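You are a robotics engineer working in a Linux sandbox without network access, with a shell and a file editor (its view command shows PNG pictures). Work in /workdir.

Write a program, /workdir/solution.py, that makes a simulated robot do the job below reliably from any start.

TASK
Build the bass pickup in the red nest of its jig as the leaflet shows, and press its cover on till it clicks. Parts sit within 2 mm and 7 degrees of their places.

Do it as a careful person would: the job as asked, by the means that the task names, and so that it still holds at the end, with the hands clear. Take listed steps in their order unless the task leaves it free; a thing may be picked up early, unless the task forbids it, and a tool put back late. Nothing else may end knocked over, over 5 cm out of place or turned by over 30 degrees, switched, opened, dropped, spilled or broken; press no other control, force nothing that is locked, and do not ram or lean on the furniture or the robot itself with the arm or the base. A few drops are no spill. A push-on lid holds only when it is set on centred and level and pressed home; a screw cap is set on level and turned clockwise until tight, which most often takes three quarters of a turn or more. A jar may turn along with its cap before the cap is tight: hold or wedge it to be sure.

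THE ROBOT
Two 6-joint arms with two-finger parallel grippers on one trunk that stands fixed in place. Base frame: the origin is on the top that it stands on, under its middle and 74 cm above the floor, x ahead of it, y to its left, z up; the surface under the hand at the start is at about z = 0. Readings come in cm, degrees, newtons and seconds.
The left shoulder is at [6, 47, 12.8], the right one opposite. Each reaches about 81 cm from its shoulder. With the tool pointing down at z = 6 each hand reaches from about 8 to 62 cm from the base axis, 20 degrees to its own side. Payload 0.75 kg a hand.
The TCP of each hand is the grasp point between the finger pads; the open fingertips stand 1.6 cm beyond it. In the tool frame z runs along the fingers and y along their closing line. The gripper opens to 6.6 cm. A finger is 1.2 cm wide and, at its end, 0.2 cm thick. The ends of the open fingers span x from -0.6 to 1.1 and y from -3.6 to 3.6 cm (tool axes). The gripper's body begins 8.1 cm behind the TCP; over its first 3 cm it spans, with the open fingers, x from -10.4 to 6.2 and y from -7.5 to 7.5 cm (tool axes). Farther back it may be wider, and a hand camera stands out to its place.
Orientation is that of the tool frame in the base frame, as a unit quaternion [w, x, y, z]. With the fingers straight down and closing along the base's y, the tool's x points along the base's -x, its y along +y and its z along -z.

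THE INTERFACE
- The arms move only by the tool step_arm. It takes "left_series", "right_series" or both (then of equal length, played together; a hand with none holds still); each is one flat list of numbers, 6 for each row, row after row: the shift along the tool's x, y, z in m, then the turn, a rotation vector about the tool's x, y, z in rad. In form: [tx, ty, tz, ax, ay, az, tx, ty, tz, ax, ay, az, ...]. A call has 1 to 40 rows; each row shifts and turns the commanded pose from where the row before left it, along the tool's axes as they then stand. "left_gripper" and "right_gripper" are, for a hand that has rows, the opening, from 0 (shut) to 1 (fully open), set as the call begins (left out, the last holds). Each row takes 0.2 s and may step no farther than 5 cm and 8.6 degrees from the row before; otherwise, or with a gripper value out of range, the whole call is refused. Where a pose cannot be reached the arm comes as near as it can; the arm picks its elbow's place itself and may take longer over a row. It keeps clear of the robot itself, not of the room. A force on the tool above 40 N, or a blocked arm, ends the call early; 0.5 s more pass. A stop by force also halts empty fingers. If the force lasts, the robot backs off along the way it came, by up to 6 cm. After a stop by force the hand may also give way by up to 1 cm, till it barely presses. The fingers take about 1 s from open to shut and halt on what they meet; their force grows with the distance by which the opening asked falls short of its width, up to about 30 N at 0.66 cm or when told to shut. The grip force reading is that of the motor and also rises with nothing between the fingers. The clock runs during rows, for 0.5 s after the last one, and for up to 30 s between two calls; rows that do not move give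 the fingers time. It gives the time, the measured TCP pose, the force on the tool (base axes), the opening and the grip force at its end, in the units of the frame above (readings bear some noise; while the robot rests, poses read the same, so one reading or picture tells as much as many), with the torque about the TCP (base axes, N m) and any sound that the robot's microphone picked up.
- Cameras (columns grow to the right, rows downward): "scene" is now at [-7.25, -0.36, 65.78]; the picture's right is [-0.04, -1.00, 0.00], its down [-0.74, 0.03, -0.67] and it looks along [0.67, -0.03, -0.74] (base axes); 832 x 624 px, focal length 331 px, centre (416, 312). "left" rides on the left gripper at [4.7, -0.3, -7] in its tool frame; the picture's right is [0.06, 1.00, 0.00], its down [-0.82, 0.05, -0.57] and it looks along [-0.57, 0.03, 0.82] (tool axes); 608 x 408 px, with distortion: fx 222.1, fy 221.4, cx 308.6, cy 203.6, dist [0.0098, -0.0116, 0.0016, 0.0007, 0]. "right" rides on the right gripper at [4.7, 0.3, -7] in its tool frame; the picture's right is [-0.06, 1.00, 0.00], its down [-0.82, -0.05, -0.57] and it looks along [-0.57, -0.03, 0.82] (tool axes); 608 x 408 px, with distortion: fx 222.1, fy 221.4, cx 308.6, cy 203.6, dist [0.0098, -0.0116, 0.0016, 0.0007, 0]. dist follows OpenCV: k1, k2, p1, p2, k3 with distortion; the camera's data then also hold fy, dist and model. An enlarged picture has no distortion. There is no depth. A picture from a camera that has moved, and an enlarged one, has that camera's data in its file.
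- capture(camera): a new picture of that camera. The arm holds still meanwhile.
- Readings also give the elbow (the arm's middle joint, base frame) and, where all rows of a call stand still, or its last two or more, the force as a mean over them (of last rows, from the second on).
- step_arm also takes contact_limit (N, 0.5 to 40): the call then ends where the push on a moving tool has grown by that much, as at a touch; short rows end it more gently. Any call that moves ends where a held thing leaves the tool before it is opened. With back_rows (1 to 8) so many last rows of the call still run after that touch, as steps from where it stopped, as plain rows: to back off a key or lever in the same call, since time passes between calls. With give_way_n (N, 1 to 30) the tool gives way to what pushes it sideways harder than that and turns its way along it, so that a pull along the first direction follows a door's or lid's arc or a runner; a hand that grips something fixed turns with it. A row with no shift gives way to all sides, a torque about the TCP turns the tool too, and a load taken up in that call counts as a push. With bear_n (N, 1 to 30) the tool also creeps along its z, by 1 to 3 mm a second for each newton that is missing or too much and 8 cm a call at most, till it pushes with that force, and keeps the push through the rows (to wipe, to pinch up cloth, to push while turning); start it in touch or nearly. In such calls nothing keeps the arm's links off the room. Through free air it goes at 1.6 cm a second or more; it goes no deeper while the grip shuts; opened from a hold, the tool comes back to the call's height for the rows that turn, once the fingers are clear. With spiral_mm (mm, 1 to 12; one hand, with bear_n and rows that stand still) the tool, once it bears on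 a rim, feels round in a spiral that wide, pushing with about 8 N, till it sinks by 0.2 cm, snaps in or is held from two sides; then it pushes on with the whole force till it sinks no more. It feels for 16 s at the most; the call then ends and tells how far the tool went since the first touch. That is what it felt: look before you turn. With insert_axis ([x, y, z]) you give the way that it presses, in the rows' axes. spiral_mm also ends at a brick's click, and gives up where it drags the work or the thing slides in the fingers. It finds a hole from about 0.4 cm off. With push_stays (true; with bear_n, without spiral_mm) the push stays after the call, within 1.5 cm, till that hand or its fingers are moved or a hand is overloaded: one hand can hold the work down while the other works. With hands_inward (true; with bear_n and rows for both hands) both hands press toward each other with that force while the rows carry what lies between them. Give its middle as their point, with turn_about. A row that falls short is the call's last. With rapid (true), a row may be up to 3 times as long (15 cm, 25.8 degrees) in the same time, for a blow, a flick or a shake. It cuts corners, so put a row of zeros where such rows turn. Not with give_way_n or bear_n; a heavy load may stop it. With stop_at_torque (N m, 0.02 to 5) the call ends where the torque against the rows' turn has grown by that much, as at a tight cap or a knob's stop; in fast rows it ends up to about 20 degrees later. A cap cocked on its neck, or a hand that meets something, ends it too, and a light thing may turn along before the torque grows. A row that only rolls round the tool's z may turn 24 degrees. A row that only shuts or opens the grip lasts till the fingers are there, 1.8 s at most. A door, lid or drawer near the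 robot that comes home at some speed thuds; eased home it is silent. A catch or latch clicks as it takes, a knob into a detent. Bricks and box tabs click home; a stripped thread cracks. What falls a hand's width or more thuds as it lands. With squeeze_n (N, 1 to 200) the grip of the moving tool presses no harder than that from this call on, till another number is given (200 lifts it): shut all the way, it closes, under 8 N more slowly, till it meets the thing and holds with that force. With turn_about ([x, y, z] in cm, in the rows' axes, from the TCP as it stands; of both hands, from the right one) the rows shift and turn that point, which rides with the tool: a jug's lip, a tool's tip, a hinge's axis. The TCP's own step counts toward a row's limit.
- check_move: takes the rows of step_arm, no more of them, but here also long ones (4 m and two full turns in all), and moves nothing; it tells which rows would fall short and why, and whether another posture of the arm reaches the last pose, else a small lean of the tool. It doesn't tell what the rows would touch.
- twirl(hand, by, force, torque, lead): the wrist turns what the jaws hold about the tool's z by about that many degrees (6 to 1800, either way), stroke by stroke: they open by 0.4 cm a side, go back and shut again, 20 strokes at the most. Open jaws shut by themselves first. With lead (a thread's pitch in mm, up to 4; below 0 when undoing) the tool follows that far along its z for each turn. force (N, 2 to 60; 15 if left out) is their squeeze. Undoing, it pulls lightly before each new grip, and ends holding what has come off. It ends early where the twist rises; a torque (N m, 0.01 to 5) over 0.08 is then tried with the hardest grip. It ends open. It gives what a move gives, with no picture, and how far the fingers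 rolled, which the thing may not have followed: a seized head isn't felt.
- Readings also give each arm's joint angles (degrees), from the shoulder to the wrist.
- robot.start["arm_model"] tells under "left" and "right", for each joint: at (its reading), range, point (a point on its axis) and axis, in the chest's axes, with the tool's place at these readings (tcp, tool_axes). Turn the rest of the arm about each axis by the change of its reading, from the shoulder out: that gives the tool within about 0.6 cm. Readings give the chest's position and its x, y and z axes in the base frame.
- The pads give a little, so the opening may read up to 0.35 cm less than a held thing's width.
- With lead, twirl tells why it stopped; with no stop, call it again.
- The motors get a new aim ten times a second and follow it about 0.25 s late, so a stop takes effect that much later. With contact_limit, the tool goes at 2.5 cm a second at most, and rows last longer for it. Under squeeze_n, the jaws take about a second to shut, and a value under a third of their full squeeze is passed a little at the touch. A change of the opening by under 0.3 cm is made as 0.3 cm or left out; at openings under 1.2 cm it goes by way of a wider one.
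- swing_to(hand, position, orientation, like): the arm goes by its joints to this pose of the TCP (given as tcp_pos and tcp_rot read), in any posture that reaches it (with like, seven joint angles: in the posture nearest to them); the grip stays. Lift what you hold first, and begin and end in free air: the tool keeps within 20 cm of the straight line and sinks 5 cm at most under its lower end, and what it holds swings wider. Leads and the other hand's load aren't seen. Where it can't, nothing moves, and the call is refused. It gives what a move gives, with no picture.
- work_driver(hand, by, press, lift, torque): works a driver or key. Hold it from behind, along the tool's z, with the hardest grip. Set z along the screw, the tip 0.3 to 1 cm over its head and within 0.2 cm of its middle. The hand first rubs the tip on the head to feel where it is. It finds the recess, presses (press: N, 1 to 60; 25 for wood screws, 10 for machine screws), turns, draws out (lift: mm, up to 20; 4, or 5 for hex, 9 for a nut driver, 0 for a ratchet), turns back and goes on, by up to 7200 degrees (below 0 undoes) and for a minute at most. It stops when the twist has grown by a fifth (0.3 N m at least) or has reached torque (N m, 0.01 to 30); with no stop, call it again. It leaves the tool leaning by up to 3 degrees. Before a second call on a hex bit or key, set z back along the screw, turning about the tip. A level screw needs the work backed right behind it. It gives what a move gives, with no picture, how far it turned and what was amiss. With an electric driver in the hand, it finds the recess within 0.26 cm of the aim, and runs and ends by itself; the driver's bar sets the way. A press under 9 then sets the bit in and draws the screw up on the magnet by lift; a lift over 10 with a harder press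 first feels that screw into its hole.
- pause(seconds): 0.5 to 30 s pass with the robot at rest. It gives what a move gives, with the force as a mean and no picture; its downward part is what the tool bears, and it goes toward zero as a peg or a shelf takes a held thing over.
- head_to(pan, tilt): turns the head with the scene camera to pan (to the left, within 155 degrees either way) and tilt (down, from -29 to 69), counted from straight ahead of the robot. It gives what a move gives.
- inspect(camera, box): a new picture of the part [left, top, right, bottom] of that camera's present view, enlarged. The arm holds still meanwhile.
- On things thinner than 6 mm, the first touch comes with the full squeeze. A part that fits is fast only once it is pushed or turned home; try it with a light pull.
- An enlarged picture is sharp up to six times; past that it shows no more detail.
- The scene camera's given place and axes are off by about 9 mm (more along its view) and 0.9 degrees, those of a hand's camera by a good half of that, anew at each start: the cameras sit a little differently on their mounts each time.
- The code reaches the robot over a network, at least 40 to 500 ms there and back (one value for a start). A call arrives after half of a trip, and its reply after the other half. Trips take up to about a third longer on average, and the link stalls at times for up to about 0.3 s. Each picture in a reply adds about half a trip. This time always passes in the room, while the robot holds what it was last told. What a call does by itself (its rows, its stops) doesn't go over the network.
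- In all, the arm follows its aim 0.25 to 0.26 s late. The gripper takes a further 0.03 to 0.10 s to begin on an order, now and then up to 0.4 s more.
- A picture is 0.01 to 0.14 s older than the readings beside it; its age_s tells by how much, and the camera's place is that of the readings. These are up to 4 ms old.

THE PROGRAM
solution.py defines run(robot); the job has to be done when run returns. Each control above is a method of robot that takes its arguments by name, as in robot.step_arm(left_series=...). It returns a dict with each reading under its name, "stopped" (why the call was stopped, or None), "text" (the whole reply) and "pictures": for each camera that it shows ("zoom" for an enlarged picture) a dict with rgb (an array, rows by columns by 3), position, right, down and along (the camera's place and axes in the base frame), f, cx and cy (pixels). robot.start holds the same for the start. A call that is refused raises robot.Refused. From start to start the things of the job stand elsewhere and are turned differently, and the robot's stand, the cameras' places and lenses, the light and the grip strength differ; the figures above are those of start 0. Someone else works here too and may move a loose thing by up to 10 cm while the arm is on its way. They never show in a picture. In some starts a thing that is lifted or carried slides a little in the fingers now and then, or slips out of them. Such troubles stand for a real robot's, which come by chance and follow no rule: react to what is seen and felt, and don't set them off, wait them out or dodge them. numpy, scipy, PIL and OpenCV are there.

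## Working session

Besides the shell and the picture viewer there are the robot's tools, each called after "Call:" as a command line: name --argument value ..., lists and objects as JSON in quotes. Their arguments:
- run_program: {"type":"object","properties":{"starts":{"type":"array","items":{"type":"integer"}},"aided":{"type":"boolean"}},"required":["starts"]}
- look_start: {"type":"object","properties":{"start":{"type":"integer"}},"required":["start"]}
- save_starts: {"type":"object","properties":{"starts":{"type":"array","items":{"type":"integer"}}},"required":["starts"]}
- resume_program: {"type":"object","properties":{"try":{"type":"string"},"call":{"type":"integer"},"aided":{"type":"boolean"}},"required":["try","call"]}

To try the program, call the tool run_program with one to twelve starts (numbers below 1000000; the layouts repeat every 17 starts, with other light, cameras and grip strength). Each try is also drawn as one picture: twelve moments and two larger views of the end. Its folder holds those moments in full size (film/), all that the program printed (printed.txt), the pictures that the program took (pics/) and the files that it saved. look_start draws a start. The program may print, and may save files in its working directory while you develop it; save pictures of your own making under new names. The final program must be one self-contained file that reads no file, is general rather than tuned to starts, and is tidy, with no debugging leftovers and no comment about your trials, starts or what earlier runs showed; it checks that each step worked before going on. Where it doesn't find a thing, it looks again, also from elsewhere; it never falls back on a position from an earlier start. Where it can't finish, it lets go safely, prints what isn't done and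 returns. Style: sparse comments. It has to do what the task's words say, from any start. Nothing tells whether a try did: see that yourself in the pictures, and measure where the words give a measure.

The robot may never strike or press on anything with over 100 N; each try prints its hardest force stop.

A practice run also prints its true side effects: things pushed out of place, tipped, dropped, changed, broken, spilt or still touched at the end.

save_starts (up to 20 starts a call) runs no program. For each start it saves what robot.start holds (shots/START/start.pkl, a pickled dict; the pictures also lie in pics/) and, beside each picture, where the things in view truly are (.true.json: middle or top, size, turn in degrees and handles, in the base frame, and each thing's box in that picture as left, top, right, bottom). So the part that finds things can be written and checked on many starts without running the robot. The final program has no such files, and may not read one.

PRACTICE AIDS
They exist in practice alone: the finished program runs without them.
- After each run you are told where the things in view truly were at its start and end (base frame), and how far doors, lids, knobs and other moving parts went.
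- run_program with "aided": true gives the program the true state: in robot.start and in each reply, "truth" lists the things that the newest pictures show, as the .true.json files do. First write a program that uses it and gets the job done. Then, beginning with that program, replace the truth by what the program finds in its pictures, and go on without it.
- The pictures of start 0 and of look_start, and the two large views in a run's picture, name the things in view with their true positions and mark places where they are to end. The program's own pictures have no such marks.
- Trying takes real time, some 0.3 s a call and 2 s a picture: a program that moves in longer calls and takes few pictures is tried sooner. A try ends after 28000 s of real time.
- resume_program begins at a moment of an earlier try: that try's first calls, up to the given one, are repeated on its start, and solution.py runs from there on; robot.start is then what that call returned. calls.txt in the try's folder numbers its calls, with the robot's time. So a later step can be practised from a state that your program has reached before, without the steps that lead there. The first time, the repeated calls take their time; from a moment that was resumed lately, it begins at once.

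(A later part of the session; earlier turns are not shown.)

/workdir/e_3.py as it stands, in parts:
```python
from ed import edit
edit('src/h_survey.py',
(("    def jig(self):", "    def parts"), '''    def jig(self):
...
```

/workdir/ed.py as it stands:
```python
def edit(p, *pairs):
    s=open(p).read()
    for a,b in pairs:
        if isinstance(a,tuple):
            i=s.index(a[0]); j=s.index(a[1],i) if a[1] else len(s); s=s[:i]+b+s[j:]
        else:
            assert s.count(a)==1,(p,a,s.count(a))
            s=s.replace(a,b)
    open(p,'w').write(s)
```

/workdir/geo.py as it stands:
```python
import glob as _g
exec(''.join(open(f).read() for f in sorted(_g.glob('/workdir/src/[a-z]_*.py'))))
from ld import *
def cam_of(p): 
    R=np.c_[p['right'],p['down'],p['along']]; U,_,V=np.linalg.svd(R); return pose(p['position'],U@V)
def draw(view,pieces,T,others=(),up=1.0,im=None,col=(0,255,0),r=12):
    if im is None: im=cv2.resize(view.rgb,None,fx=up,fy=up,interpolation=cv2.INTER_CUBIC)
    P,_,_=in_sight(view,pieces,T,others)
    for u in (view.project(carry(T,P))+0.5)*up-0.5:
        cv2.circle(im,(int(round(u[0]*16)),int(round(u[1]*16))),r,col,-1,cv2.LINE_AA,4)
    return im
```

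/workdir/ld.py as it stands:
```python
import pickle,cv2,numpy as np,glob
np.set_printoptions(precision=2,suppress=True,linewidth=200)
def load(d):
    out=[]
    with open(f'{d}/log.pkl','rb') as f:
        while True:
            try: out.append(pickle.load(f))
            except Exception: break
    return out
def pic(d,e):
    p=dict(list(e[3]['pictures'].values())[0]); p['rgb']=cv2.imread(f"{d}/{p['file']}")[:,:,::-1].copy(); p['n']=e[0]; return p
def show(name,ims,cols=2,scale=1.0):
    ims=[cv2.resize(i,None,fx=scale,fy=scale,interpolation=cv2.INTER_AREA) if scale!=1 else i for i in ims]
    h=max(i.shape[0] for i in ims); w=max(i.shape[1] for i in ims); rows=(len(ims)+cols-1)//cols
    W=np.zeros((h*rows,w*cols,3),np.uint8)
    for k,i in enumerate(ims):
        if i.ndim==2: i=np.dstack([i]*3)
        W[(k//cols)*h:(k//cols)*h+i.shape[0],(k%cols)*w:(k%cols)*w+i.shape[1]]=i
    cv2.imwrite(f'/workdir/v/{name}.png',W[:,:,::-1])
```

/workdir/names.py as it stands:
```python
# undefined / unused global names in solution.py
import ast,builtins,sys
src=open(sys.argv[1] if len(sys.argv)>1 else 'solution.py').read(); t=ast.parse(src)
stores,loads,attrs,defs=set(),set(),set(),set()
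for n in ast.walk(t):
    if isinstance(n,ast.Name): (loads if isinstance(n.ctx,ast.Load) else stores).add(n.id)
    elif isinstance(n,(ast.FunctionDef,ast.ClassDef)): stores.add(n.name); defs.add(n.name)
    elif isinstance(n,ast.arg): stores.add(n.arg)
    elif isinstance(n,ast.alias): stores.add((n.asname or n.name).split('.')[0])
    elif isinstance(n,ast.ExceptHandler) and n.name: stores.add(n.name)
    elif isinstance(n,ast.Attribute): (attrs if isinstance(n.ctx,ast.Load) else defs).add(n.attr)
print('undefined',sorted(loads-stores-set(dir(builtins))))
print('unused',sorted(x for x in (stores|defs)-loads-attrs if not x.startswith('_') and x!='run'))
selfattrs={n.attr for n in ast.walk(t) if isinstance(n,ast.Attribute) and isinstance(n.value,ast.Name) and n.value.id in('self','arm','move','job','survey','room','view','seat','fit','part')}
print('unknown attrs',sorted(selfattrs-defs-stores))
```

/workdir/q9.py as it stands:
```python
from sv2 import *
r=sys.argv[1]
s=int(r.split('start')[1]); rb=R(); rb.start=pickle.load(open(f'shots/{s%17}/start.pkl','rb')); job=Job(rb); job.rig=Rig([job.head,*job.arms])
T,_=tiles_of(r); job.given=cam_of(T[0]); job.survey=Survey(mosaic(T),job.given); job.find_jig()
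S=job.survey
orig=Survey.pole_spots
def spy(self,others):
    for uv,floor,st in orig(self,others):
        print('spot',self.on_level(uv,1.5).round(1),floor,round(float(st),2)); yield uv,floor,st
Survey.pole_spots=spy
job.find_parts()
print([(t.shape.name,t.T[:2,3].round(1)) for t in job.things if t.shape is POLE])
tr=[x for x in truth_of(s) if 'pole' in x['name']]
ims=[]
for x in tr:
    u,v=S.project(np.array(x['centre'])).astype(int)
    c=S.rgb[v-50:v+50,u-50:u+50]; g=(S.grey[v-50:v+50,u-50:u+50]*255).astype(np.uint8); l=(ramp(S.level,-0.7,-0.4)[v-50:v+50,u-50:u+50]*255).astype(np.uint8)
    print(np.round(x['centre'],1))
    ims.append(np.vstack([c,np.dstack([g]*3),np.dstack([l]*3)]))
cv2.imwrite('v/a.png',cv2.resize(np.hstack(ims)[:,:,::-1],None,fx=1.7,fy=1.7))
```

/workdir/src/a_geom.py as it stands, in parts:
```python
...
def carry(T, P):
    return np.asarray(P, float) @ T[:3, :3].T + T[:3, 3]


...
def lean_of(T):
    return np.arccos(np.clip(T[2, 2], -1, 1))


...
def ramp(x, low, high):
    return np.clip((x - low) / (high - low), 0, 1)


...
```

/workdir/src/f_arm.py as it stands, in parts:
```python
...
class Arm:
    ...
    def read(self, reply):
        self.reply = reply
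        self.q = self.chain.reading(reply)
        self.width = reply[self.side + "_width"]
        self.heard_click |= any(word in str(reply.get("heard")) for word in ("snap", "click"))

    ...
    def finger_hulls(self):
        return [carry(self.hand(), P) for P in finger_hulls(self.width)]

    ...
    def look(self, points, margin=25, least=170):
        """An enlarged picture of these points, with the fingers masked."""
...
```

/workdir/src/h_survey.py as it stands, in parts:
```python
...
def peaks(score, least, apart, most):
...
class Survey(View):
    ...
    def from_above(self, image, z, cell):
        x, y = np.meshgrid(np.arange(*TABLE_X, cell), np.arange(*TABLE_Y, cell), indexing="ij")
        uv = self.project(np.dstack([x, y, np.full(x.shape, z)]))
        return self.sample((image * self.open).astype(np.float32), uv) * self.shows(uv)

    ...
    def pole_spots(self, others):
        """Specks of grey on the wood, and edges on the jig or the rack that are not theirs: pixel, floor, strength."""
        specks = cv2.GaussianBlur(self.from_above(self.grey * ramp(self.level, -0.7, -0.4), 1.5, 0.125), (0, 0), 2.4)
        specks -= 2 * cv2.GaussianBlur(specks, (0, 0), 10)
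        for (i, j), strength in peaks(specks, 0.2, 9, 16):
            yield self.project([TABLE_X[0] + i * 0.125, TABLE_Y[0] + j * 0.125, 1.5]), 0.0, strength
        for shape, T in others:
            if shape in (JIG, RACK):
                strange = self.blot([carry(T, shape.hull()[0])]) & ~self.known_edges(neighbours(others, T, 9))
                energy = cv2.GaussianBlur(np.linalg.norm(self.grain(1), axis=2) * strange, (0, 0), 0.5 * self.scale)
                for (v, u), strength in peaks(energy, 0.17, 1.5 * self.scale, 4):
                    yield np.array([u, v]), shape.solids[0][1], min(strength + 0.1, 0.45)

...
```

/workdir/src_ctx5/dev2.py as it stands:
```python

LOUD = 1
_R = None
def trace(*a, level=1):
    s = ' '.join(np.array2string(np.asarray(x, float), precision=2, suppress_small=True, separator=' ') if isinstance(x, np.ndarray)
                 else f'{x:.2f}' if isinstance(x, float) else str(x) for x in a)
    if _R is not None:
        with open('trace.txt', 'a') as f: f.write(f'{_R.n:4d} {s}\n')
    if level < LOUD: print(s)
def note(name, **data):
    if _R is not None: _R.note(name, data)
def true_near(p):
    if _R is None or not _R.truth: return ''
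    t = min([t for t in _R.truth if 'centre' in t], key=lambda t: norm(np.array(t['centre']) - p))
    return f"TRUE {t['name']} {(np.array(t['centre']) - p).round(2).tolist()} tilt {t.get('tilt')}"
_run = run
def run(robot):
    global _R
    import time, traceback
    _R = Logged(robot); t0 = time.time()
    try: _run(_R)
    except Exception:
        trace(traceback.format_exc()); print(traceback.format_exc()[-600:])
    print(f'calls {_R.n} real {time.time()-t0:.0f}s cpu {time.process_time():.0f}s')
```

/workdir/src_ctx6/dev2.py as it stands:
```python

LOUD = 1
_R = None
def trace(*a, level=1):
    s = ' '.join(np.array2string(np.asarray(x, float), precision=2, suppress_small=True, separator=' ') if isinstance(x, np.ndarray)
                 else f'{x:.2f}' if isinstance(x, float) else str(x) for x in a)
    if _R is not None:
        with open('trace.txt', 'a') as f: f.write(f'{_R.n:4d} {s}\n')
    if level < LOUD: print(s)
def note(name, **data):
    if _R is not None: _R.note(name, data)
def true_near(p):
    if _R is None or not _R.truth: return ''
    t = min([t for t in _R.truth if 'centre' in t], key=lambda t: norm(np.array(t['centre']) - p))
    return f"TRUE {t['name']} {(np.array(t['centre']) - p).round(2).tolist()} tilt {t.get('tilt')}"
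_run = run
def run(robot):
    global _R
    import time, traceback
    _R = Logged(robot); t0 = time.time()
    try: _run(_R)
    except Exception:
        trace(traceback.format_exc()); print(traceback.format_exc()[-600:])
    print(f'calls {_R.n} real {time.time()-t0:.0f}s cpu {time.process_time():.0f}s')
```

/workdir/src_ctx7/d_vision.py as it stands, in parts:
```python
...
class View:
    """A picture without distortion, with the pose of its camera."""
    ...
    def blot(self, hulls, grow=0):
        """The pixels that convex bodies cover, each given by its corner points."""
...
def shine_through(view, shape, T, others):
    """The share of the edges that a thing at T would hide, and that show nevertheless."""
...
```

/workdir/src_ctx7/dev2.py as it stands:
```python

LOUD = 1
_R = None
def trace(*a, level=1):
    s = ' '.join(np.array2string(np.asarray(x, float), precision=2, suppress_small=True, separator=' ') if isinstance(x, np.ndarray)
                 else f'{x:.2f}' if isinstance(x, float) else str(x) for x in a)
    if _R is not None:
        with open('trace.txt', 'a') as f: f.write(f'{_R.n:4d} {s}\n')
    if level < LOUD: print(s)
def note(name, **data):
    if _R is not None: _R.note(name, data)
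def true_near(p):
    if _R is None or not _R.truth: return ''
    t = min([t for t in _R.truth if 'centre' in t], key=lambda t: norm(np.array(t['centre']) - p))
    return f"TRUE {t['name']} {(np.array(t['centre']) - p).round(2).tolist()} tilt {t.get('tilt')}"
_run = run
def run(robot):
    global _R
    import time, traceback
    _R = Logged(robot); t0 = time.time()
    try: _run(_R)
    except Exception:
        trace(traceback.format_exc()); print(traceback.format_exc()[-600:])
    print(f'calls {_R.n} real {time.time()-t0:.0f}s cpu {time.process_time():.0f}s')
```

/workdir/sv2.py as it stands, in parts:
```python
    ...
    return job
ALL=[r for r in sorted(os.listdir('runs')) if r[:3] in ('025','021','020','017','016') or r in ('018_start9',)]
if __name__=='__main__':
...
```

View /workdir/v/a.png

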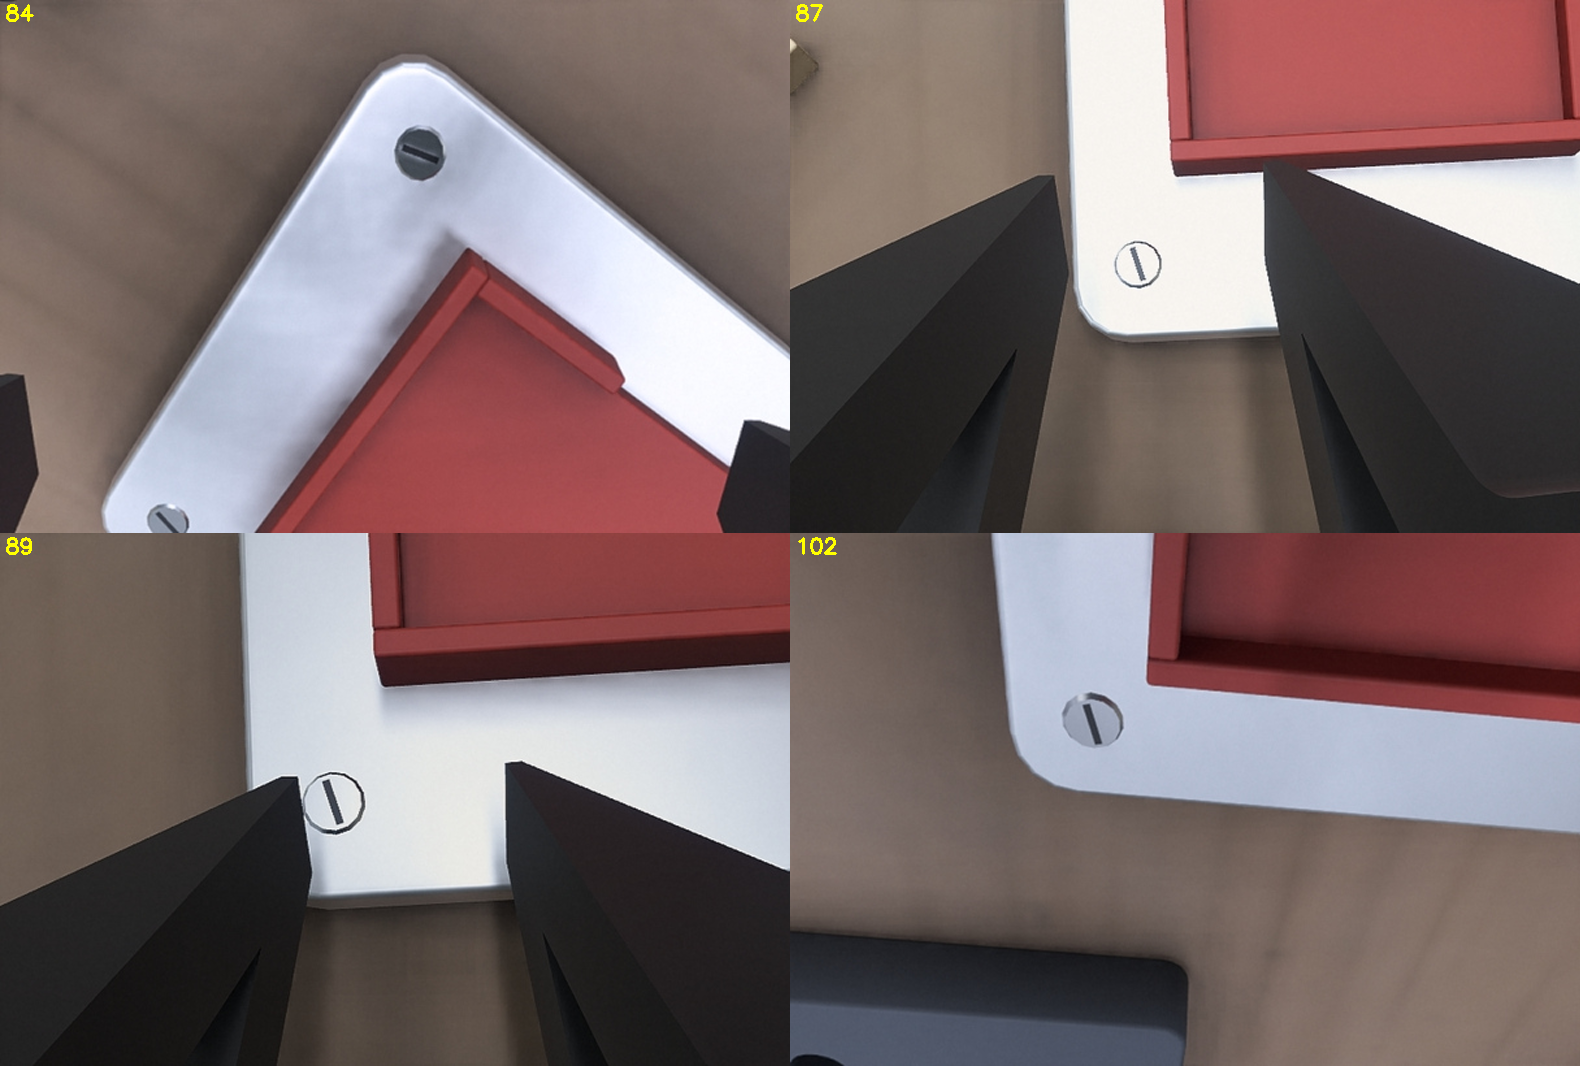

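```bash
cd /workdir && cat > q10.py <<'E'
import sys,os
from geo import *
SH={x.name:x for x in list(globals().values()) if isinstance(x,Shape)}
for r in sorted(os.listdir('runs')):
    if r[:3] not in sys.argv[1:]: continue
    d='runs/'+r
    try: L=load(d)
    except Exception as e: continue
    tr=open(d+'/trace.txt').read().split('\n')
    out={}
    for e in L:
        if e[1]=='inspect': last=e
        if e[1]=='note':
            if e[2]=='look': look=(last,e[3]); v=None
            if e[2]=='fit' and e[3]['shape']!='jig' and e[3]['score']>0.47 and e[3]['others'] and any(l.startswith(f'{e[0]:4d}  sight '+e[3]['shape']) for l in tr):
                if e[3]['score']>out.get(e[0],(0,))[0] and (e[3]['score']<0.7 or lean_of(e[3]['T'])>1):
                    if v is None:
                        v=View(pic(d,look[0]),look[1]['camera']); v.free=~v.blot([carry(look[1]['hand'],P) for P in finger_hulls(look[1]['width'])],4)
                    v.camera=e[3]['camera']
                    th=shine_through(v,SH[e[3]['shape']],e[3]['T'],[(SH[n],U) for n,U in e[3]['others']])
                    out[e[0]]=(round(e[3]['score'],2),round(th,2),e[3]['shape'],round(np.degrees(lean_of(e[3]['T']))),[n for n,U in e[3]['others']][:3])
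    for k,x in out.items():
        nxt=[l.split()[1] for l in tr if l[:4].strip().isdigit() and int(l[:4])>=k and l.split()[1] in ('gripped','TROUBLE','SUSPECT','MOVE','RELAY')][:2]
        print(r,k,*x,nxt)
E
python3 q10.py 027 026 025 021 020 2>&1 | cut -c1-170 | head -90
```

```text
020_start5 402 0.64 0.0 pole piece 90 ['jig', 'base plate'] ['gripped', 'MOVE']
020_start5 404 0.66 0.23 pole piece 90 ['jig', 'base plate'] ['gripped', 'MOVE']
021_start19 150 0.57 0.0 spacer 0 ['rack', 'pole piece'] ['gripped', 'MOVE']
026_start209 608 0.75 0.0 pole piece 91 ['jig', 'base plate'] ['gripped', 'MOVE']
026_start209 610 0.73 0.12 pole piece 90 ['jig', 'base plate'] ['gripped', 'MOVE']
027_start228 63 0.64 0.15 pole piece 1 ['rack'] ['SUSPECT', 'SUSPECT']
027_start228 71 0.74 0.0 pole piece 94 ['jig'] ['SUSPECT', 'SUSPECT']
027_start228 84 0.57 0.25 pole piece 94 ['jig'] ['RELAY', 'TROUBLE']
027_start228 87 0.59 0.08 pole piece 96 ['jig'] ['TROUBLE', 'RELAY']
027_start228 99 0.66 0.0 pole piece 95 ['jig'] ['RELAY', 'TROUBLE']
027_start237 103 0.64 0.06 magnet 1 ['rest'] ['gripped', 'MOVE']
```

```bash
cd /workdir && cp -r src src_ctx8 && python3 - <<'E'
from ed import edit
edit('src/h_survey.py',
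('''        specks = cv2.GaussianBlur(self.from_above(self.grey * ramp(self.level, -0.7, -0.4), 1.5, 0.125), (0, 0), 2.4)
''','''        steel = np.maximum(self.grey * ramp(self.level, -0.7, -0.4), ramp(self.rgb.min(2), 225, 248))
        specks = cv2.GaussianBlur(self.from_above(steel, 1.5, 0.125), (0, 0), 2.4)
'''),
('peaks(specks, 0.2, 9, 16)','peaks(specks, 0.2, 9, 24)'),
('Specks of grey on the wood','Specks of grey or glare on the wood'))
E
grep -n "def ramp" -A3 src/*.py; python3 build.py; sed -i "s/('025','021','020','017','016')/('027','026','025','021','020','017','016')/" sv2.py; cat geo.py | head; time python3 sv2.py 2>&1 | grep -v "^    " | cut -c1-150
```

```text
src/a_geom.py:102:def ramp(x, low, high):
src/a_geom.py-103-    return np.clip((x - low) / (high - low), 0, 1)
src/a_geom.py-104-
src/a_geom.py-105-
2195 lines
import glob as _g
exec(''.join(open(f).read() for f in sorted(_g.glob('/workdir/src/[a-z]_*.py'))))
from ld import *
def cam_of(p): 
    R=np.c_[p['right'],p['down'],p['along']]; U,_,V=np.linalg.svd(R); return pose(p['position'],U@V)
def draw(view,pieces,T,others=(),up=1.0,im=None,col=(0,255,0),r=12):
    if im is None: im=cv2.resize(view.rgb,None,fx=up,fy=up,interpolation=cv2.INTER_CUBIC)
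    P,_,_=in_sight(view,pieces,T,others)
    for u in (view.project(carry(T,P))+0.5)*up-0.5:
        cv2.circle(im,(int(round(u[0]*16)),int(round(u[1]*16))),r,col,-1,cv2.LINE_AA,4)
016_start0 lost [('pole piece', 8)]   
016_start10 lost [('pole piece', 8)]   
016_start2 lost [('pole piece', 7)]   
016_start4 lost [('pole piece', 7)]   
017_start1 lost [('pole piece', 8)]   
017_start10 lost [('pole piece', 8)]   
017_start16 lost [('pole piece', 7)]   
017_start5 lost [('pole piece', 8)]   
018_start9 lost [('rest', 1), ('pole piece', 8)]   
020_start1 lost [('pole piece', 8)]   
020_start11 lost [('pole piece', 6)]   
020_start12 lost [('pole piece', 8)]   
020_start3 lost [('pole piece', 8)]   
020_start5 lost [('pole piece', 8)]   
020_start6 lost [('pole piece', 8)]   
020_start7 lost [('pole piece', 8)]   
020_start8 lost [('pole piece', 8)]   
021_start11 lost [('pole piece', 6)]   
021_start13 lost [('pole piece', 8)]   
021_start14 lost [('pole piece', 8)]   
021_start15 lost [('pole piece', 8)]   
021_start19 lost [('pole piece', 7)]   
021_start21 lost [('pole piece', 7)]   
021_start26 lost [('rest', 1), ('pole piece', 8)]   
021_start34 lost [('pole piece', 8)]   
025_start100 lost [('pole piece', 8)]   
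025_start105 lost [('pole piece', 8)]   
025_start115 lost [('pole piece', 8)]   
025_start120 lost [('pole piece', 8)]   
025_start121 lost [('pole piece', 7)]   
025_start125 lost [('pole piece', 8)]   
025_start149 lost [('pole piece', 8)]   
025_start157 lost [('pole piece', 7)]   
026_start120 lost [('pole piece', 8)]   
026_start13 lost [('pole piece', 8)]   
026_start157 lost [('pole piece', 7)]   
026_start201 lost [('pole piece', 8)]   
026_start209 lost [('pole piece', 8)]   
026_start21 lost [('pole piece', 7)]   
026_start212 lost [('pole piece', 8)]   
026_start214 lost [('pole piece', 8)]   
027_start212 lost [('pole piece', 8)]   
027_start221 lost [('pole piece', 8)]   
027_start222 lost [('pole piece', 8)]   
027_start224 lost [('pole piece', 8)]   
027_start227 lost [('pole piece', 8)]   
027_start228 lost [('pole piece', 8)]   
027_start233 lost [('pole piece', 8)]   
027_start237 lost [('pole piece', 7)]   
real	5m54.878s
user	5m41.431s
sys	0m16.744s
```

```bash
cd /workdir && grep -n "self.light" src/d_vision.py | head -3; python3 - <<'E'
from ed import edit
edit('src/h_survey.py',
('ramp(self.rgb.min(2), 225, 248)','ramp(self.rgb.min(2) / 255, 0.88, 0.97)'))
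E
python3 build.py; (python3 sv2.py 016 017 018 020 021 > /tmp/a.txt 2>&1 & python3 sv2.py 025 026 027 > /tmp/b.txt 2>&1; wait); cat /tmp/a.txt /tmp/b.txt | grep -v "^    " | grep -v "lost \[\] *$" | cut -c1-150; cat /tmp/a.txt /tmp/b.txt | grep -c lost
```

```text
12:        self.light = cv2.GaussianBlur(self.rgb.astype(np.float32) + 40, (0, 0), 0.8)
50:            small = cv2.resize(self.light, None, fx=1 / shrink, fy=1 / shrink, interpolation=cv2.INTER_AREA)
2195 lines
017_start1 lost [('pole piece', 1)]   
018_start9 lost [('rest', 1)]   
020_start1 lost [('pole piece', 1)]   
021_start26 lost [('rest', 1)]   
025_start120 lost [('pole piece', 1)]   
026_start120 lost [('pole piece', 1)]   
027_start222 lost [('pole piece', 1)]   
49
```

```bash
cd /workdir && for r in 027_start222 026_start120; do grep -m1 "found pole" runs/$r/trace.txt | cut -c1-60; grep "SUSPECT" runs/$r/trace.txt | head -5; done; python3 q9.py 027_start222
```

```text
  46 found pole piece 7 of 8 [45.1 -3.2  0.   0.7] [ 47.9 -2
  46 SUSPECT pole piece [ 30.05 -12.95   0.01] 0.02 0.71 TRUE pole piece [0.14, -0.04, 0.04] tilt 0
  46 found pole piece 7 of 8 [ 47.9 -21.3   0.    0.8] [ 16.
  46 SUSPECT pole piece [ 30.1  -12.95   0.01] 0.01 0.71 TRUE pole piece [0.1, -0.04, 0.04] tilt 0
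spot [ 48.8 -22.5   1.5] 0.0 0.59
spot [15.7 -1.   1.5] 0.0 0.58
spot [ 30.1 -35.5   1.5] 0.0 0.58
spot [46.1 -4.1  1.5] 0.0 0.58
spot [ 16.7 -16.4   1.5] 0.0 0.58
spot [23.1  3.6  1.5] 0.0 0.57
spot [ 24.1 -11.3   1.5] 0.0 0.56
spot [54.7 21.   1.5] 0.0 0.5
spot [ 22.  -41.8   1.5] 0.0 0.42
spot [ 25.  -42.    1.5] 0.0 0.38
spot [ 23.7 -42.    1.5] 0.0 0.37
spot [ 23.2 -45.2   1.5] 0.0 0.36
spot [ 30.9 -13.6   1.5] 0.0 0.36
spot [ 5.4 -2.6  1.5] 0.0 0.34
spot [ 32.1 -42.    1.5] 0.0 0.34
spot [ 5.7 -1.5  1.5] 0.0 0.33
spot [53.6 20.9  1.5] 0.0 0.33
spot [ 3.5 -4.9  1.5] 0.0 0.31
spot [ 5.9 -0.4  1.5] 0.0 0.29
spot [ 4.7 -3.6  1.5] 0.0 0.29
spot [ 53.1 -21.4   1.5] 0.0 0.25
spot [ 2.4 -5.5  1.5] 0.0 0.25
spot [5.7 0.7 1.5] 0.0 0.24
spot [ 32.1 -45.2   1.5] 0.0 0.24
spot [ 23.1 -26.4   1.5] 1.4 0.38
spot [ 23.1 -27.8   1.5] 1.4 0.37
spot [ 23.1 -25.    1.5] 1.4 0.36
spot [ 23.2 -17.7   1.5] 1.4 0.35
[('pole piece', array([45.8, -4.1])), ('pole piece', array([ 48.4, -22.3])), ('pole piece', array([ 29.9, -35.1])), ('pole piece', array([ 16.6, -16.2])), ('pole piece', array([22.9,  3.6])), ('pole piece', array([ 24. , -11.1])), ('pole piece', array([15.7, -1. ]))]
[22.4  4.2  1.1]
[ 23.5 -10.5   1.1]
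[ 16.2 -15.6   1.1]
[15.2 -0.4  1.1]
[45.3 -3.4  1.1]
[ 29.6 -34.5   1.1]
[ 48.  -21.6   1.1]
[ 30.2 -13.    1.1]
```

View /workdir/v/a.png

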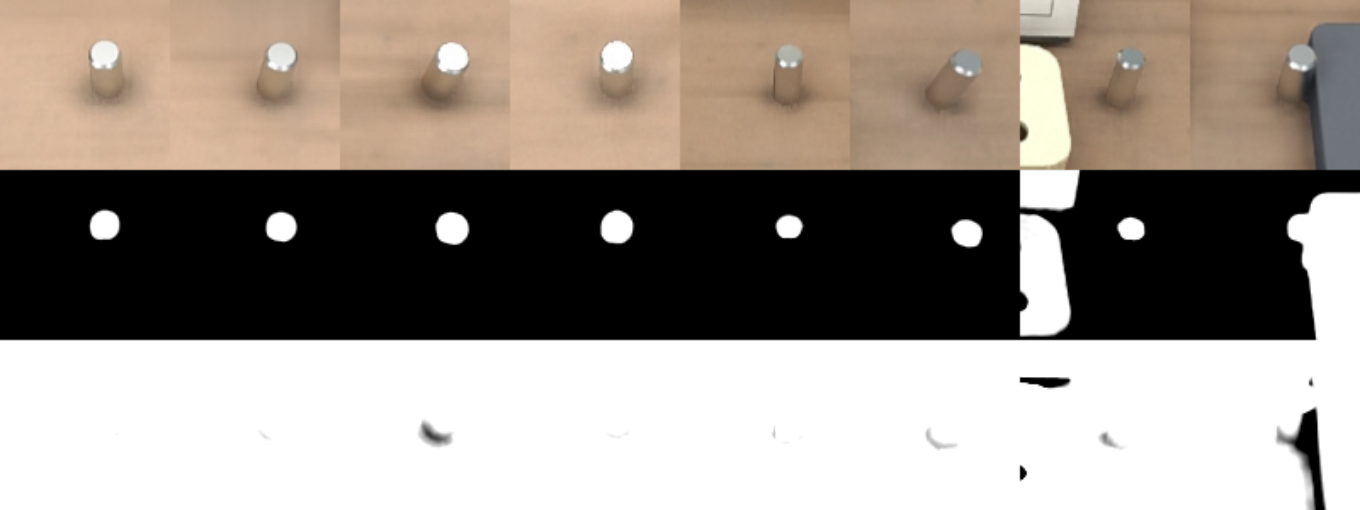

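```bash
cd /workdir && cat build.py && python3 build.py final && python3 names.py; grep -n "DEV\|trace\|note(\|truth\|true_near" solution.py; sed -n 1,370p solution.py
```

```text
import glob,sys,re
final=len(sys.argv)>1 and sys.argv[1]=='final'
src=''.join(open(f).read() for f in sorted(glob.glob('/workdir/src/[a-z]_*.py')))
if final:
    src=''.join(l for l in src.splitlines(True) if not l.rstrip().endswith('#DEV'))
    src=re.sub(r'\n{4,}','\n\n\n',src).rstrip()+'\n'
else:
    src+=open('/workdir/src/dev.py').read()+open('/workdir/src/dev2.py').read()
    for f in sys.argv[1:]: src+=open(f).read()
open('/workdir/solution.py','w').write(src)
compile(src,'solution.py','exec'); print(len(src.splitlines()),'lines')
2120 lines
undefined []
unused []
unknown attrs []
"""Builds the bass pickup in the red nest of its jig. Lengths are in cm, angles in radians."""
import contextlib
import copy
import functools
import itertools

import cv2
import numpy as np
from scipy.spatial.transform import Rotation
from scipy.stats import siegelslopes

DEG = np.pi / 180
UP = np.array([0.0, 0.0, 1.0])
HERE = np.eye(4)
SIDES = (-1, 1)


# ---------------------------------------------------------------- rigid poses

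def rot(v):
    return cv2.Rodrigues(np.asarray(v, float))[0]


def rotvec(R):
    return Rotation.from_matrix(R[:3, :3]).as_rotvec()


def about_y(a):
    return np.array([[np.cos(a), 0, np.sin(a)], [0, 1, 0], [-np.sin(a), 0, np.cos(a)]])


def about_z(a):
    return np.array([[np.cos(a), -np.sin(a), 0], [np.sin(a), np.cos(a), 0], [0, 0, 1]])


def pose(p=(0, 0, 0), R=None):
    T = np.eye(4)
    T[:3, 3] = p
    if R is not None:
        T[:3, :3] = R
    return T


def flat(x, y, z=0.0, yaw=0.0):
    return pose((x, y, z), about_z(yaw))


def inv(T):
    return pose(-T[:3, :3].T @ T[:3, 3], T[:3, :3].T)


def carry(T, P):
    return np.asarray(P, float) @ T[:3, :3].T + T[:3, 3]


def nudge(T, d):
    """Shifts T by d[:3] and turns it by d[3:] about its own origin, both in the outer frame's axes."""
    return pose(T[:3, 3] + d[:3], rot(d[3:]) @ T[:3, :3])


def gap(A, B):
    """The nudge that takes B to A."""
    return np.r_[A[:3, 3] - B[:3, 3], rotvec(A[:3, :3] @ B[:3, :3].T)]


def lever(arm):
    """Turns a nudge about one point into the same motion about a point that lies this far from it."""
    A = np.eye(6)
    A[:3, 3:] = np.cross(np.eye(3), arm).T
    return A


def both(R):
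    """The rotation R as it acts on a nudge."""
    return np.kron(np.eye(2), R[:3, :3])


def lifted(T, dz, way=UP):
    return pose(T[:3, 3] + way * dz / way[2], T[:3, :3])


def yaw_of(T):
    return np.arctan2(T[1, 0], T[0, 0])


def lean_of(T):
    return np.arccos(np.clip(T[2, 2], -1, 1))


def wrap(a, period=2 * np.pi):
    return (a + period / 2) % period - period / 2


def unit(v):
    return v / (np.linalg.norm(v, axis=-1, keepdims=True) + 1e-12)


def norm(v):
    return float(np.linalg.norm(v))


def ramp(x, low, high):
    return np.clip((x - low) / (high - low), 0, 1)


def spread(xy, z, tilt, yaw):
    """Covariance of a pose from its standard deviations (cm, cm, degrees, degrees)."""
    return np.diag(np.r_[np.ones(2) * xy, z, np.ones(2) * tilt * DEG, yaw * DEG] ** 2)


# ---------------------------------------------------------------- models of the things

class Outline:
    """A rectangle with round corners, which also serves for circles."""

    def __init__(self, length, width, radius=0.0, x=0.0, y=0.0):
        self.half = np.array([length, width]) / 2 - radius
        self.radius = radius
        self.mid = np.array([x, y])

    def distance(self, xy):
        q = np.abs(xy - self.mid) - self.half
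        return np.linalg.norm(np.maximum(q, 0), axis=-1) + np.minimum(q.max(-1), 0) - self.radius

    def corners(self, count):
        a = (np.arange(4 * count) + 0.5) * np.pi / 2 / count
        n = np.c_[np.cos(a), np.sin(a)]
        return self.mid + np.sign(n) * self.half + n * self.radius, n

    def samples(self, step):
        P, N = [], []
        if self.radius > 0:
            p, n = self.corners(max(4, round(self.radius * 2.2 / step)))
            P.append(p)
            N.append(n)
        for k in (0, 1):
            if self.half[k] < 0.02:
                continue
            count = max(4, round(2 * self.half[k] / step))
            end = self.half[k] - (0.06 if self.radius == 0 else step / 2)
            for side in (-1, 1):
                p, n = np.zeros((count, 2)), np.zeros((count, 2))
                p[:, k] = np.linspace(-end, end, count)
                p[:, 1 - k] = side * (self.half[1 - k] + self.radius)
                n[:, 1 - k] = side
                P.append(p + self.mid)
                N.append(n)
        return np.vstack(P), np.vstack(N)


def circle(radius, x=0.0, y=0.0):
    return Outline(2 * radius, 2 * radius, radius, x, y)


class Shape:
    """Sampled edges of a thing and its height map, which tells what it hides. Its origin is under its middle."""
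    CELL = 0.025

    def __init__(self, name, length, width, height, step=0.2):
        self.name, self.step = name, step
        self.size = np.array([length, width, height])
        self.P, self.along, self.wall, self.facing = (np.zeros((0, 3)) for _ in range(4))
        self.weight = np.zeros(0)
        self.solids = []
        self.corner = -self.size[:2] / 2 - 0.1
        axes = [np.arange(c, -c, self.CELL) + self.CELL / 2 for c in self.corner]
        self.grid = np.stack(np.meshgrid(*axes, indexing="ij"), -1)
        self.top = np.full(self.grid.shape[:2], -99.0)

    def add(self, P, along, weight, wall=0.0, facing=0.0):
        self.P = np.vstack([self.P, P])
        self.along = np.vstack([self.along, np.broadcast_to(along, P.shape)])
        self.wall = np.vstack([self.wall, np.broadcast_to(wall, P.shape)])
        self.facing = np.vstack([self.facing, np.broadcast_to(facing, P.shape)])
        self.weight = np.r_[self.weight, np.full(len(P), weight)]

    def edge(self, outline, z, weight=1.0, wall=0.0, keep=None):
        """A level edge; wall is the height of the face that rises from it, or below zero hangs from it."""
        p, n = outline.samples(self.step)
        if keep is not None:
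            p, n = p[keep(p)], n[keep(p)]
        if weight > 0:
            self.add(np.c_[p, np.full(len(p), z)], np.c_[-n[:, 1], n[:, 0], np.zeros(len(p))], weight, UP * wall)

    def uprights(self, outline, z0, z1, weight=1.0):
        """Sharp upright edges, or the lines where round walls turn out of view."""
        p, n = outline.corners(9 if outline.radius > 0 else 1)
        for z in np.linspace(z0 + 0.08, z1 - 0.08, max(2, round((z1 - z0) / self.step))):
            self.add(np.c_[p, np.full(len(p), z)], UP, weight, facing=np.c_[n, np.zeros(len(p))] * (outline.radius > 0))

    def fill(self, outline, z, margin=-0.025):
        self.top[outline.distance(self.grid) < margin] = z

    def block(self, outline, z0, z1, rim=1.0, foot=1.0):
        self.solids.append((outline, z1))
        self.fill(outline, z1)
        self.edge(outline, z1, rim, (z0 - z1) * (foot > 0))
        self.edge(outline, z0, foot, z1 - z0)

    def pocket(self, outline, z0, z1, rim=1.0, foot=1.0):
        self.fill(outline, z0, 0.025)
        self.edge(outline, z1, rim)
        self.edge(outline, z0, foot, z1 - z0)

    def distance(self, P):
        """How far points (in this thing's frame) are from its bulk; below zero inside it."""
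        return np.min([np.maximum(outline.distance(P[..., :2]), np.abs(P[..., 2] - top / 2) - top / 2)
                       for outline, top in self.solids], 0)

    def hull(self, step=1.0):
        """Points round the foot and the top of each of its solids."""
        rings = [np.vstack([outline.samples(step)[0], outline.corners(1)[0]]) for outline, _ in self.solids]
        return [np.vstack([np.c_[ring, np.full(len(ring), z)] for z in (0, top)])
                for ring, (_, top) in zip(rings, self.solids)]

    def height_at(self, P):
        cell = np.clip(((P[..., :2] - self.corner) / self.CELL).astype(int), 0, np.array(self.top.shape) - 1)
        return self.top[cell[..., 0], cell[..., 1]]

    def hides(self, P, eye):
        """Which points (in this thing's frame) it hides from the eye."""
        ray = eye - P
        ray[np.abs(ray) < 1e-9] = 1e-9
        low = (np.r_[self.corner, 0] - P) / ray
        high = (np.r_[-self.corner, self.size[2]] - P) / ray
        enter = np.maximum(np.minimum(low, high).max(1), 0)
        leave = np.minimum(np.maximum(low, high).min(1), 1)
        hidden = np.zeros(len(P), bool)
        i = np.flatnonzero(leave > enter)
        t = enter[i, None] + (leave - enter)[i, None] * np.linspace(0.015, 1, 28) ** 1.4
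        Q = P[i, None] + ray[i, None] * t[..., None]
        hidden[i] = (self.height_at(Q) > Q[..., 2] + 0.01).any(1)
        return hidden


PLATE_TOP, NEST_FLOOR, NEST_TOP = 0.76, 1.38, 1.71
FLANGE, GROOVE_FLOOR, BASE_TOP, PIN_TOP = 0.24, 0.25, 0.55, 1.9
BAR_HEIGHT, COIL_HEIGHT, POLE_HEIGHT, COVER_HEIGHT = 0.9, 1.2, 2.1, 2.3
POLE_RADIUS, ROW, SIDE_GROOVE = 0.475, 1.2, 1.99
HOLES = (-2.85, -0.95, 0.95, 2.85)


def jig_shape():
    s = Shape("jig", 14.93, 9.1, NEST_TOP, 0.25)
    s.block(Outline(14.93, 9.1, 0.77), 0, PLATE_TOP, foot=0)
    outer, inner, floor = Outline(10.21, 5.99), Outline(9.66, 5.45), Outline(8, 5.4)
    s.fill(outer, NEST_TOP)
    s.fill(inner, NEST_FLOOR, 0.025)
    s.fill(Outline(4.42, 7), PLATE_TOP, 0.025)
    s.fill(floor, NEST_FLOOR)
    for outline, low, high, keep in ((outer, PLATE_TOP, NEST_TOP, lambda p: np.abs(p[:, 0]) > 2.35),
                                     (inner, NEST_FLOOR, NEST_TOP, lambda p: np.abs(p[:, 0]) > 2.35),
                                     (floor, PLATE_TOP, NEST_FLOOR, lambda p: np.abs(p[:, 0]) < 2.0)):
        s.edge(outline, high, keep=keep)
        s.edge(outline, low, 0.6, high - low, keep)
    s.uprights(outer, PLATE_TOP, NEST_TOP)
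    s.solids.append((floor, NEST_FLOOR))
    for x in SIDES:
        s.solids.append((Outline(2.9, 6.0, 0, 3.66 * x), NEST_TOP))
        for y in SIDES:
            s.edge(circle(0.36, 6.415 * x, 3.607 * y), PLATE_TOP + 0.03, 0.4)
            s.add(np.array([[2.21 * x, v * y, NEST_TOP] for v in (2.8, 2.86, 2.92)]), [0, 1, 0], 1.0)
    return s


def rack_shape():
    s = Shape("rack", 15.95, 8.45, 1.4, 0.25)
    s.block(Outline(15.94, 8.44, 0.5), 0, 1.4, rim=0.6, foot=0)
    for x in (-6, -2, 2, 6):
        for y in SIDES:
            s.edge(circle(0.515, x, 2.25 * y), 1.4)
    return s


def rest_shape():
    s = Shape("rest", 6.8, 4.3, 1.0)
    s.block(Outline(5.2, 1.2), 0, 0.2, foot=0)
    for x in SIDES:
        s.block(Outline(0.8, 4.3, 0, 3.0 * x), 0, 1.0, foot=0.6)
    return s


def base_shape():
    s = Shape("base plate", 9.5, 5.28, PIN_TOP)
    s.block(Outline(9.48, 5.26, 1.0), 0, FLANGE, foot=0)
    s.block(Outline(9.0, 4.77, 0.82), FLANGE, BASE_TOP, rim=0.7, foot=0.4)
    s.pocket(Outline(6.69, 1.28), GROOVE_FLOOR, BASE_TOP, foot=0.5)
    for y in SIDES:
        s.pocket(Outline(6.09, 0.575, 0, 0, SIDE_GROOVE * y), GROOVE_FLOOR, BASE_TOP, foot=0.5)
        for x in SIDES:
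            pin = circle(0.16, 3.9 * x, ROW * y)
            s.fill(pin, 1.85)
            s.solids.append((pin, PIN_TOP))
            s.uprights(pin, BASE_TOP + 0.2, 1.65, 0.6)
    return s


def bar_shape(name, length, width, height):
    s = Shape(name, length, width, height, 0.12)
    s.block(Outline(length, width), 0, height, foot=0.6)
    s.uprights(Outline(length, width), 0, height, 0.6)
    return s


def coil_shape():
    s = Shape("coil", 8.8, 2.3, COIL_HEIGHT)
    s.block(Outline(8.79, 2.3, 1.15), 0, COIL_HEIGHT, foot=0.4)
    for x in HOLES:
        s.pocket(circle(0.51, x), 0, COIL_HEIGHT, foot=0)
    for x in SIDES:
        s.pocket(circle(0.195, 3.9 * x), 0, COIL_HEIGHT, rim=0.7, foot=0)
    return s


def pole_shape():
    s = Shape("pole piece", 0.95, 0.95, POLE_HEIGHT, 0.07)
    s.solids.append((circle(POLE_RADIUS), POLE_HEIGHT))
    s.fill(circle(POLE_RADIUS), POLE_HEIGHT - 0.1)
    s.fill(circle(0.39), POLE_HEIGHT)
    s.edge(circle(0.39), POLE_HEIGHT)
    s.edge(circle(POLE_RADIUS), POLE_HEIGHT - 0.115)
    s.edge(circle(POLE_RADIUS), 0.115, 0.6, 1.9)
    s.uprights(circle(POLE_RADIUS), 0.1, POLE_HEIGHT - 0.1, 0.6)
    return s


def cover_shape():
    s = Shape("cover", 9.5, 5.3, COVER_HEIGHT)
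    s.block(Outline(9.5, 5.28, 1.05), 0, COVER_HEIGHT, foot=0.5)
    s.uprights(Outline(9.5, 5.28, 1.05), 0, COVER_HEIGHT)
    for x in HOLES:
        for y in SIDES:
            s.pocket(circle(0.542, x, ROW * y), COVER_HEIGHT - 0.14, COVER_HEIGHT, foot=0)
    return s


def finger_shape(opening):
    """Silhouette lines of the fingers in the hand's frame: origin between the tips, x to the camera, z up."""
    s = Shape("fingers", 1, 1, 0.01)
    lines = (((0.5, 0, 0), (-0.5, 0, 0), 0.12, 0.88, 12), ((0.5, 0.154, 0), (0.905, 1.042, 2), 0.03, 1, 24),
             ((-0.5, 0, 0), (-1.176, 0.185, 2), 0.05, 1, 24), ((0.5, 0, 0), (0.5, 0.154, 0), 0.35, 0.65, 3))
    for y in SIDES:
        for a, b, first, last, count in lines:
            a, b = ((np.array(p) + [0, opening / 2 - 0.008, 0]) * [1, y, 1] for p in (a, b))
            s.add(a + (b - a) * np.linspace(first, last, count)[:, None], unit(b - a), 1.0)
    return s


JIG, RACK, REST = jig_shape(), rack_shape(), rest_shape()
BASE, COIL, POLE, COVER = base_shape(), coil_shape(), pole_shape(), cover_shape()
NEST = bar_shape("nest", 10.21, 5.99, NEST_TOP)
MAGNET = bar_shape("magnet", 6.57, 1.18, BAR_HEIGHT)
SPACER = bar_shape("spacer", 5.98, 0.5, BAR_HEIGHT)


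def finger_hulls(opening, heights=(0, 2, 5.5)):
    """Corners of the two fingers at some heights above their tips, in the hand's frame."""
    corners = [[x, opening / 2 + y, z] for z in heights
               for x, y in ((0.5 + 0.2 * z, 0.154 + 0.444 * z), (0.5 + 0.2 * z, 0),
                            (-0.5 - 0.34 * z, 0.09 * z), (-0.5 - 0.34 * z, 0.154 + 0.3 * z))]
    return [np.array(corners) * [1, side, 1] for side in SIDES]

# ---------------------------------------------------------------- fitting models to pictures

class View:
    """A picture without distortion, with the pose of its camera."""

    def __init__(self, picture, camera):
        self.rgb = picture["rgb"]
        self.f = picture["f"]
```

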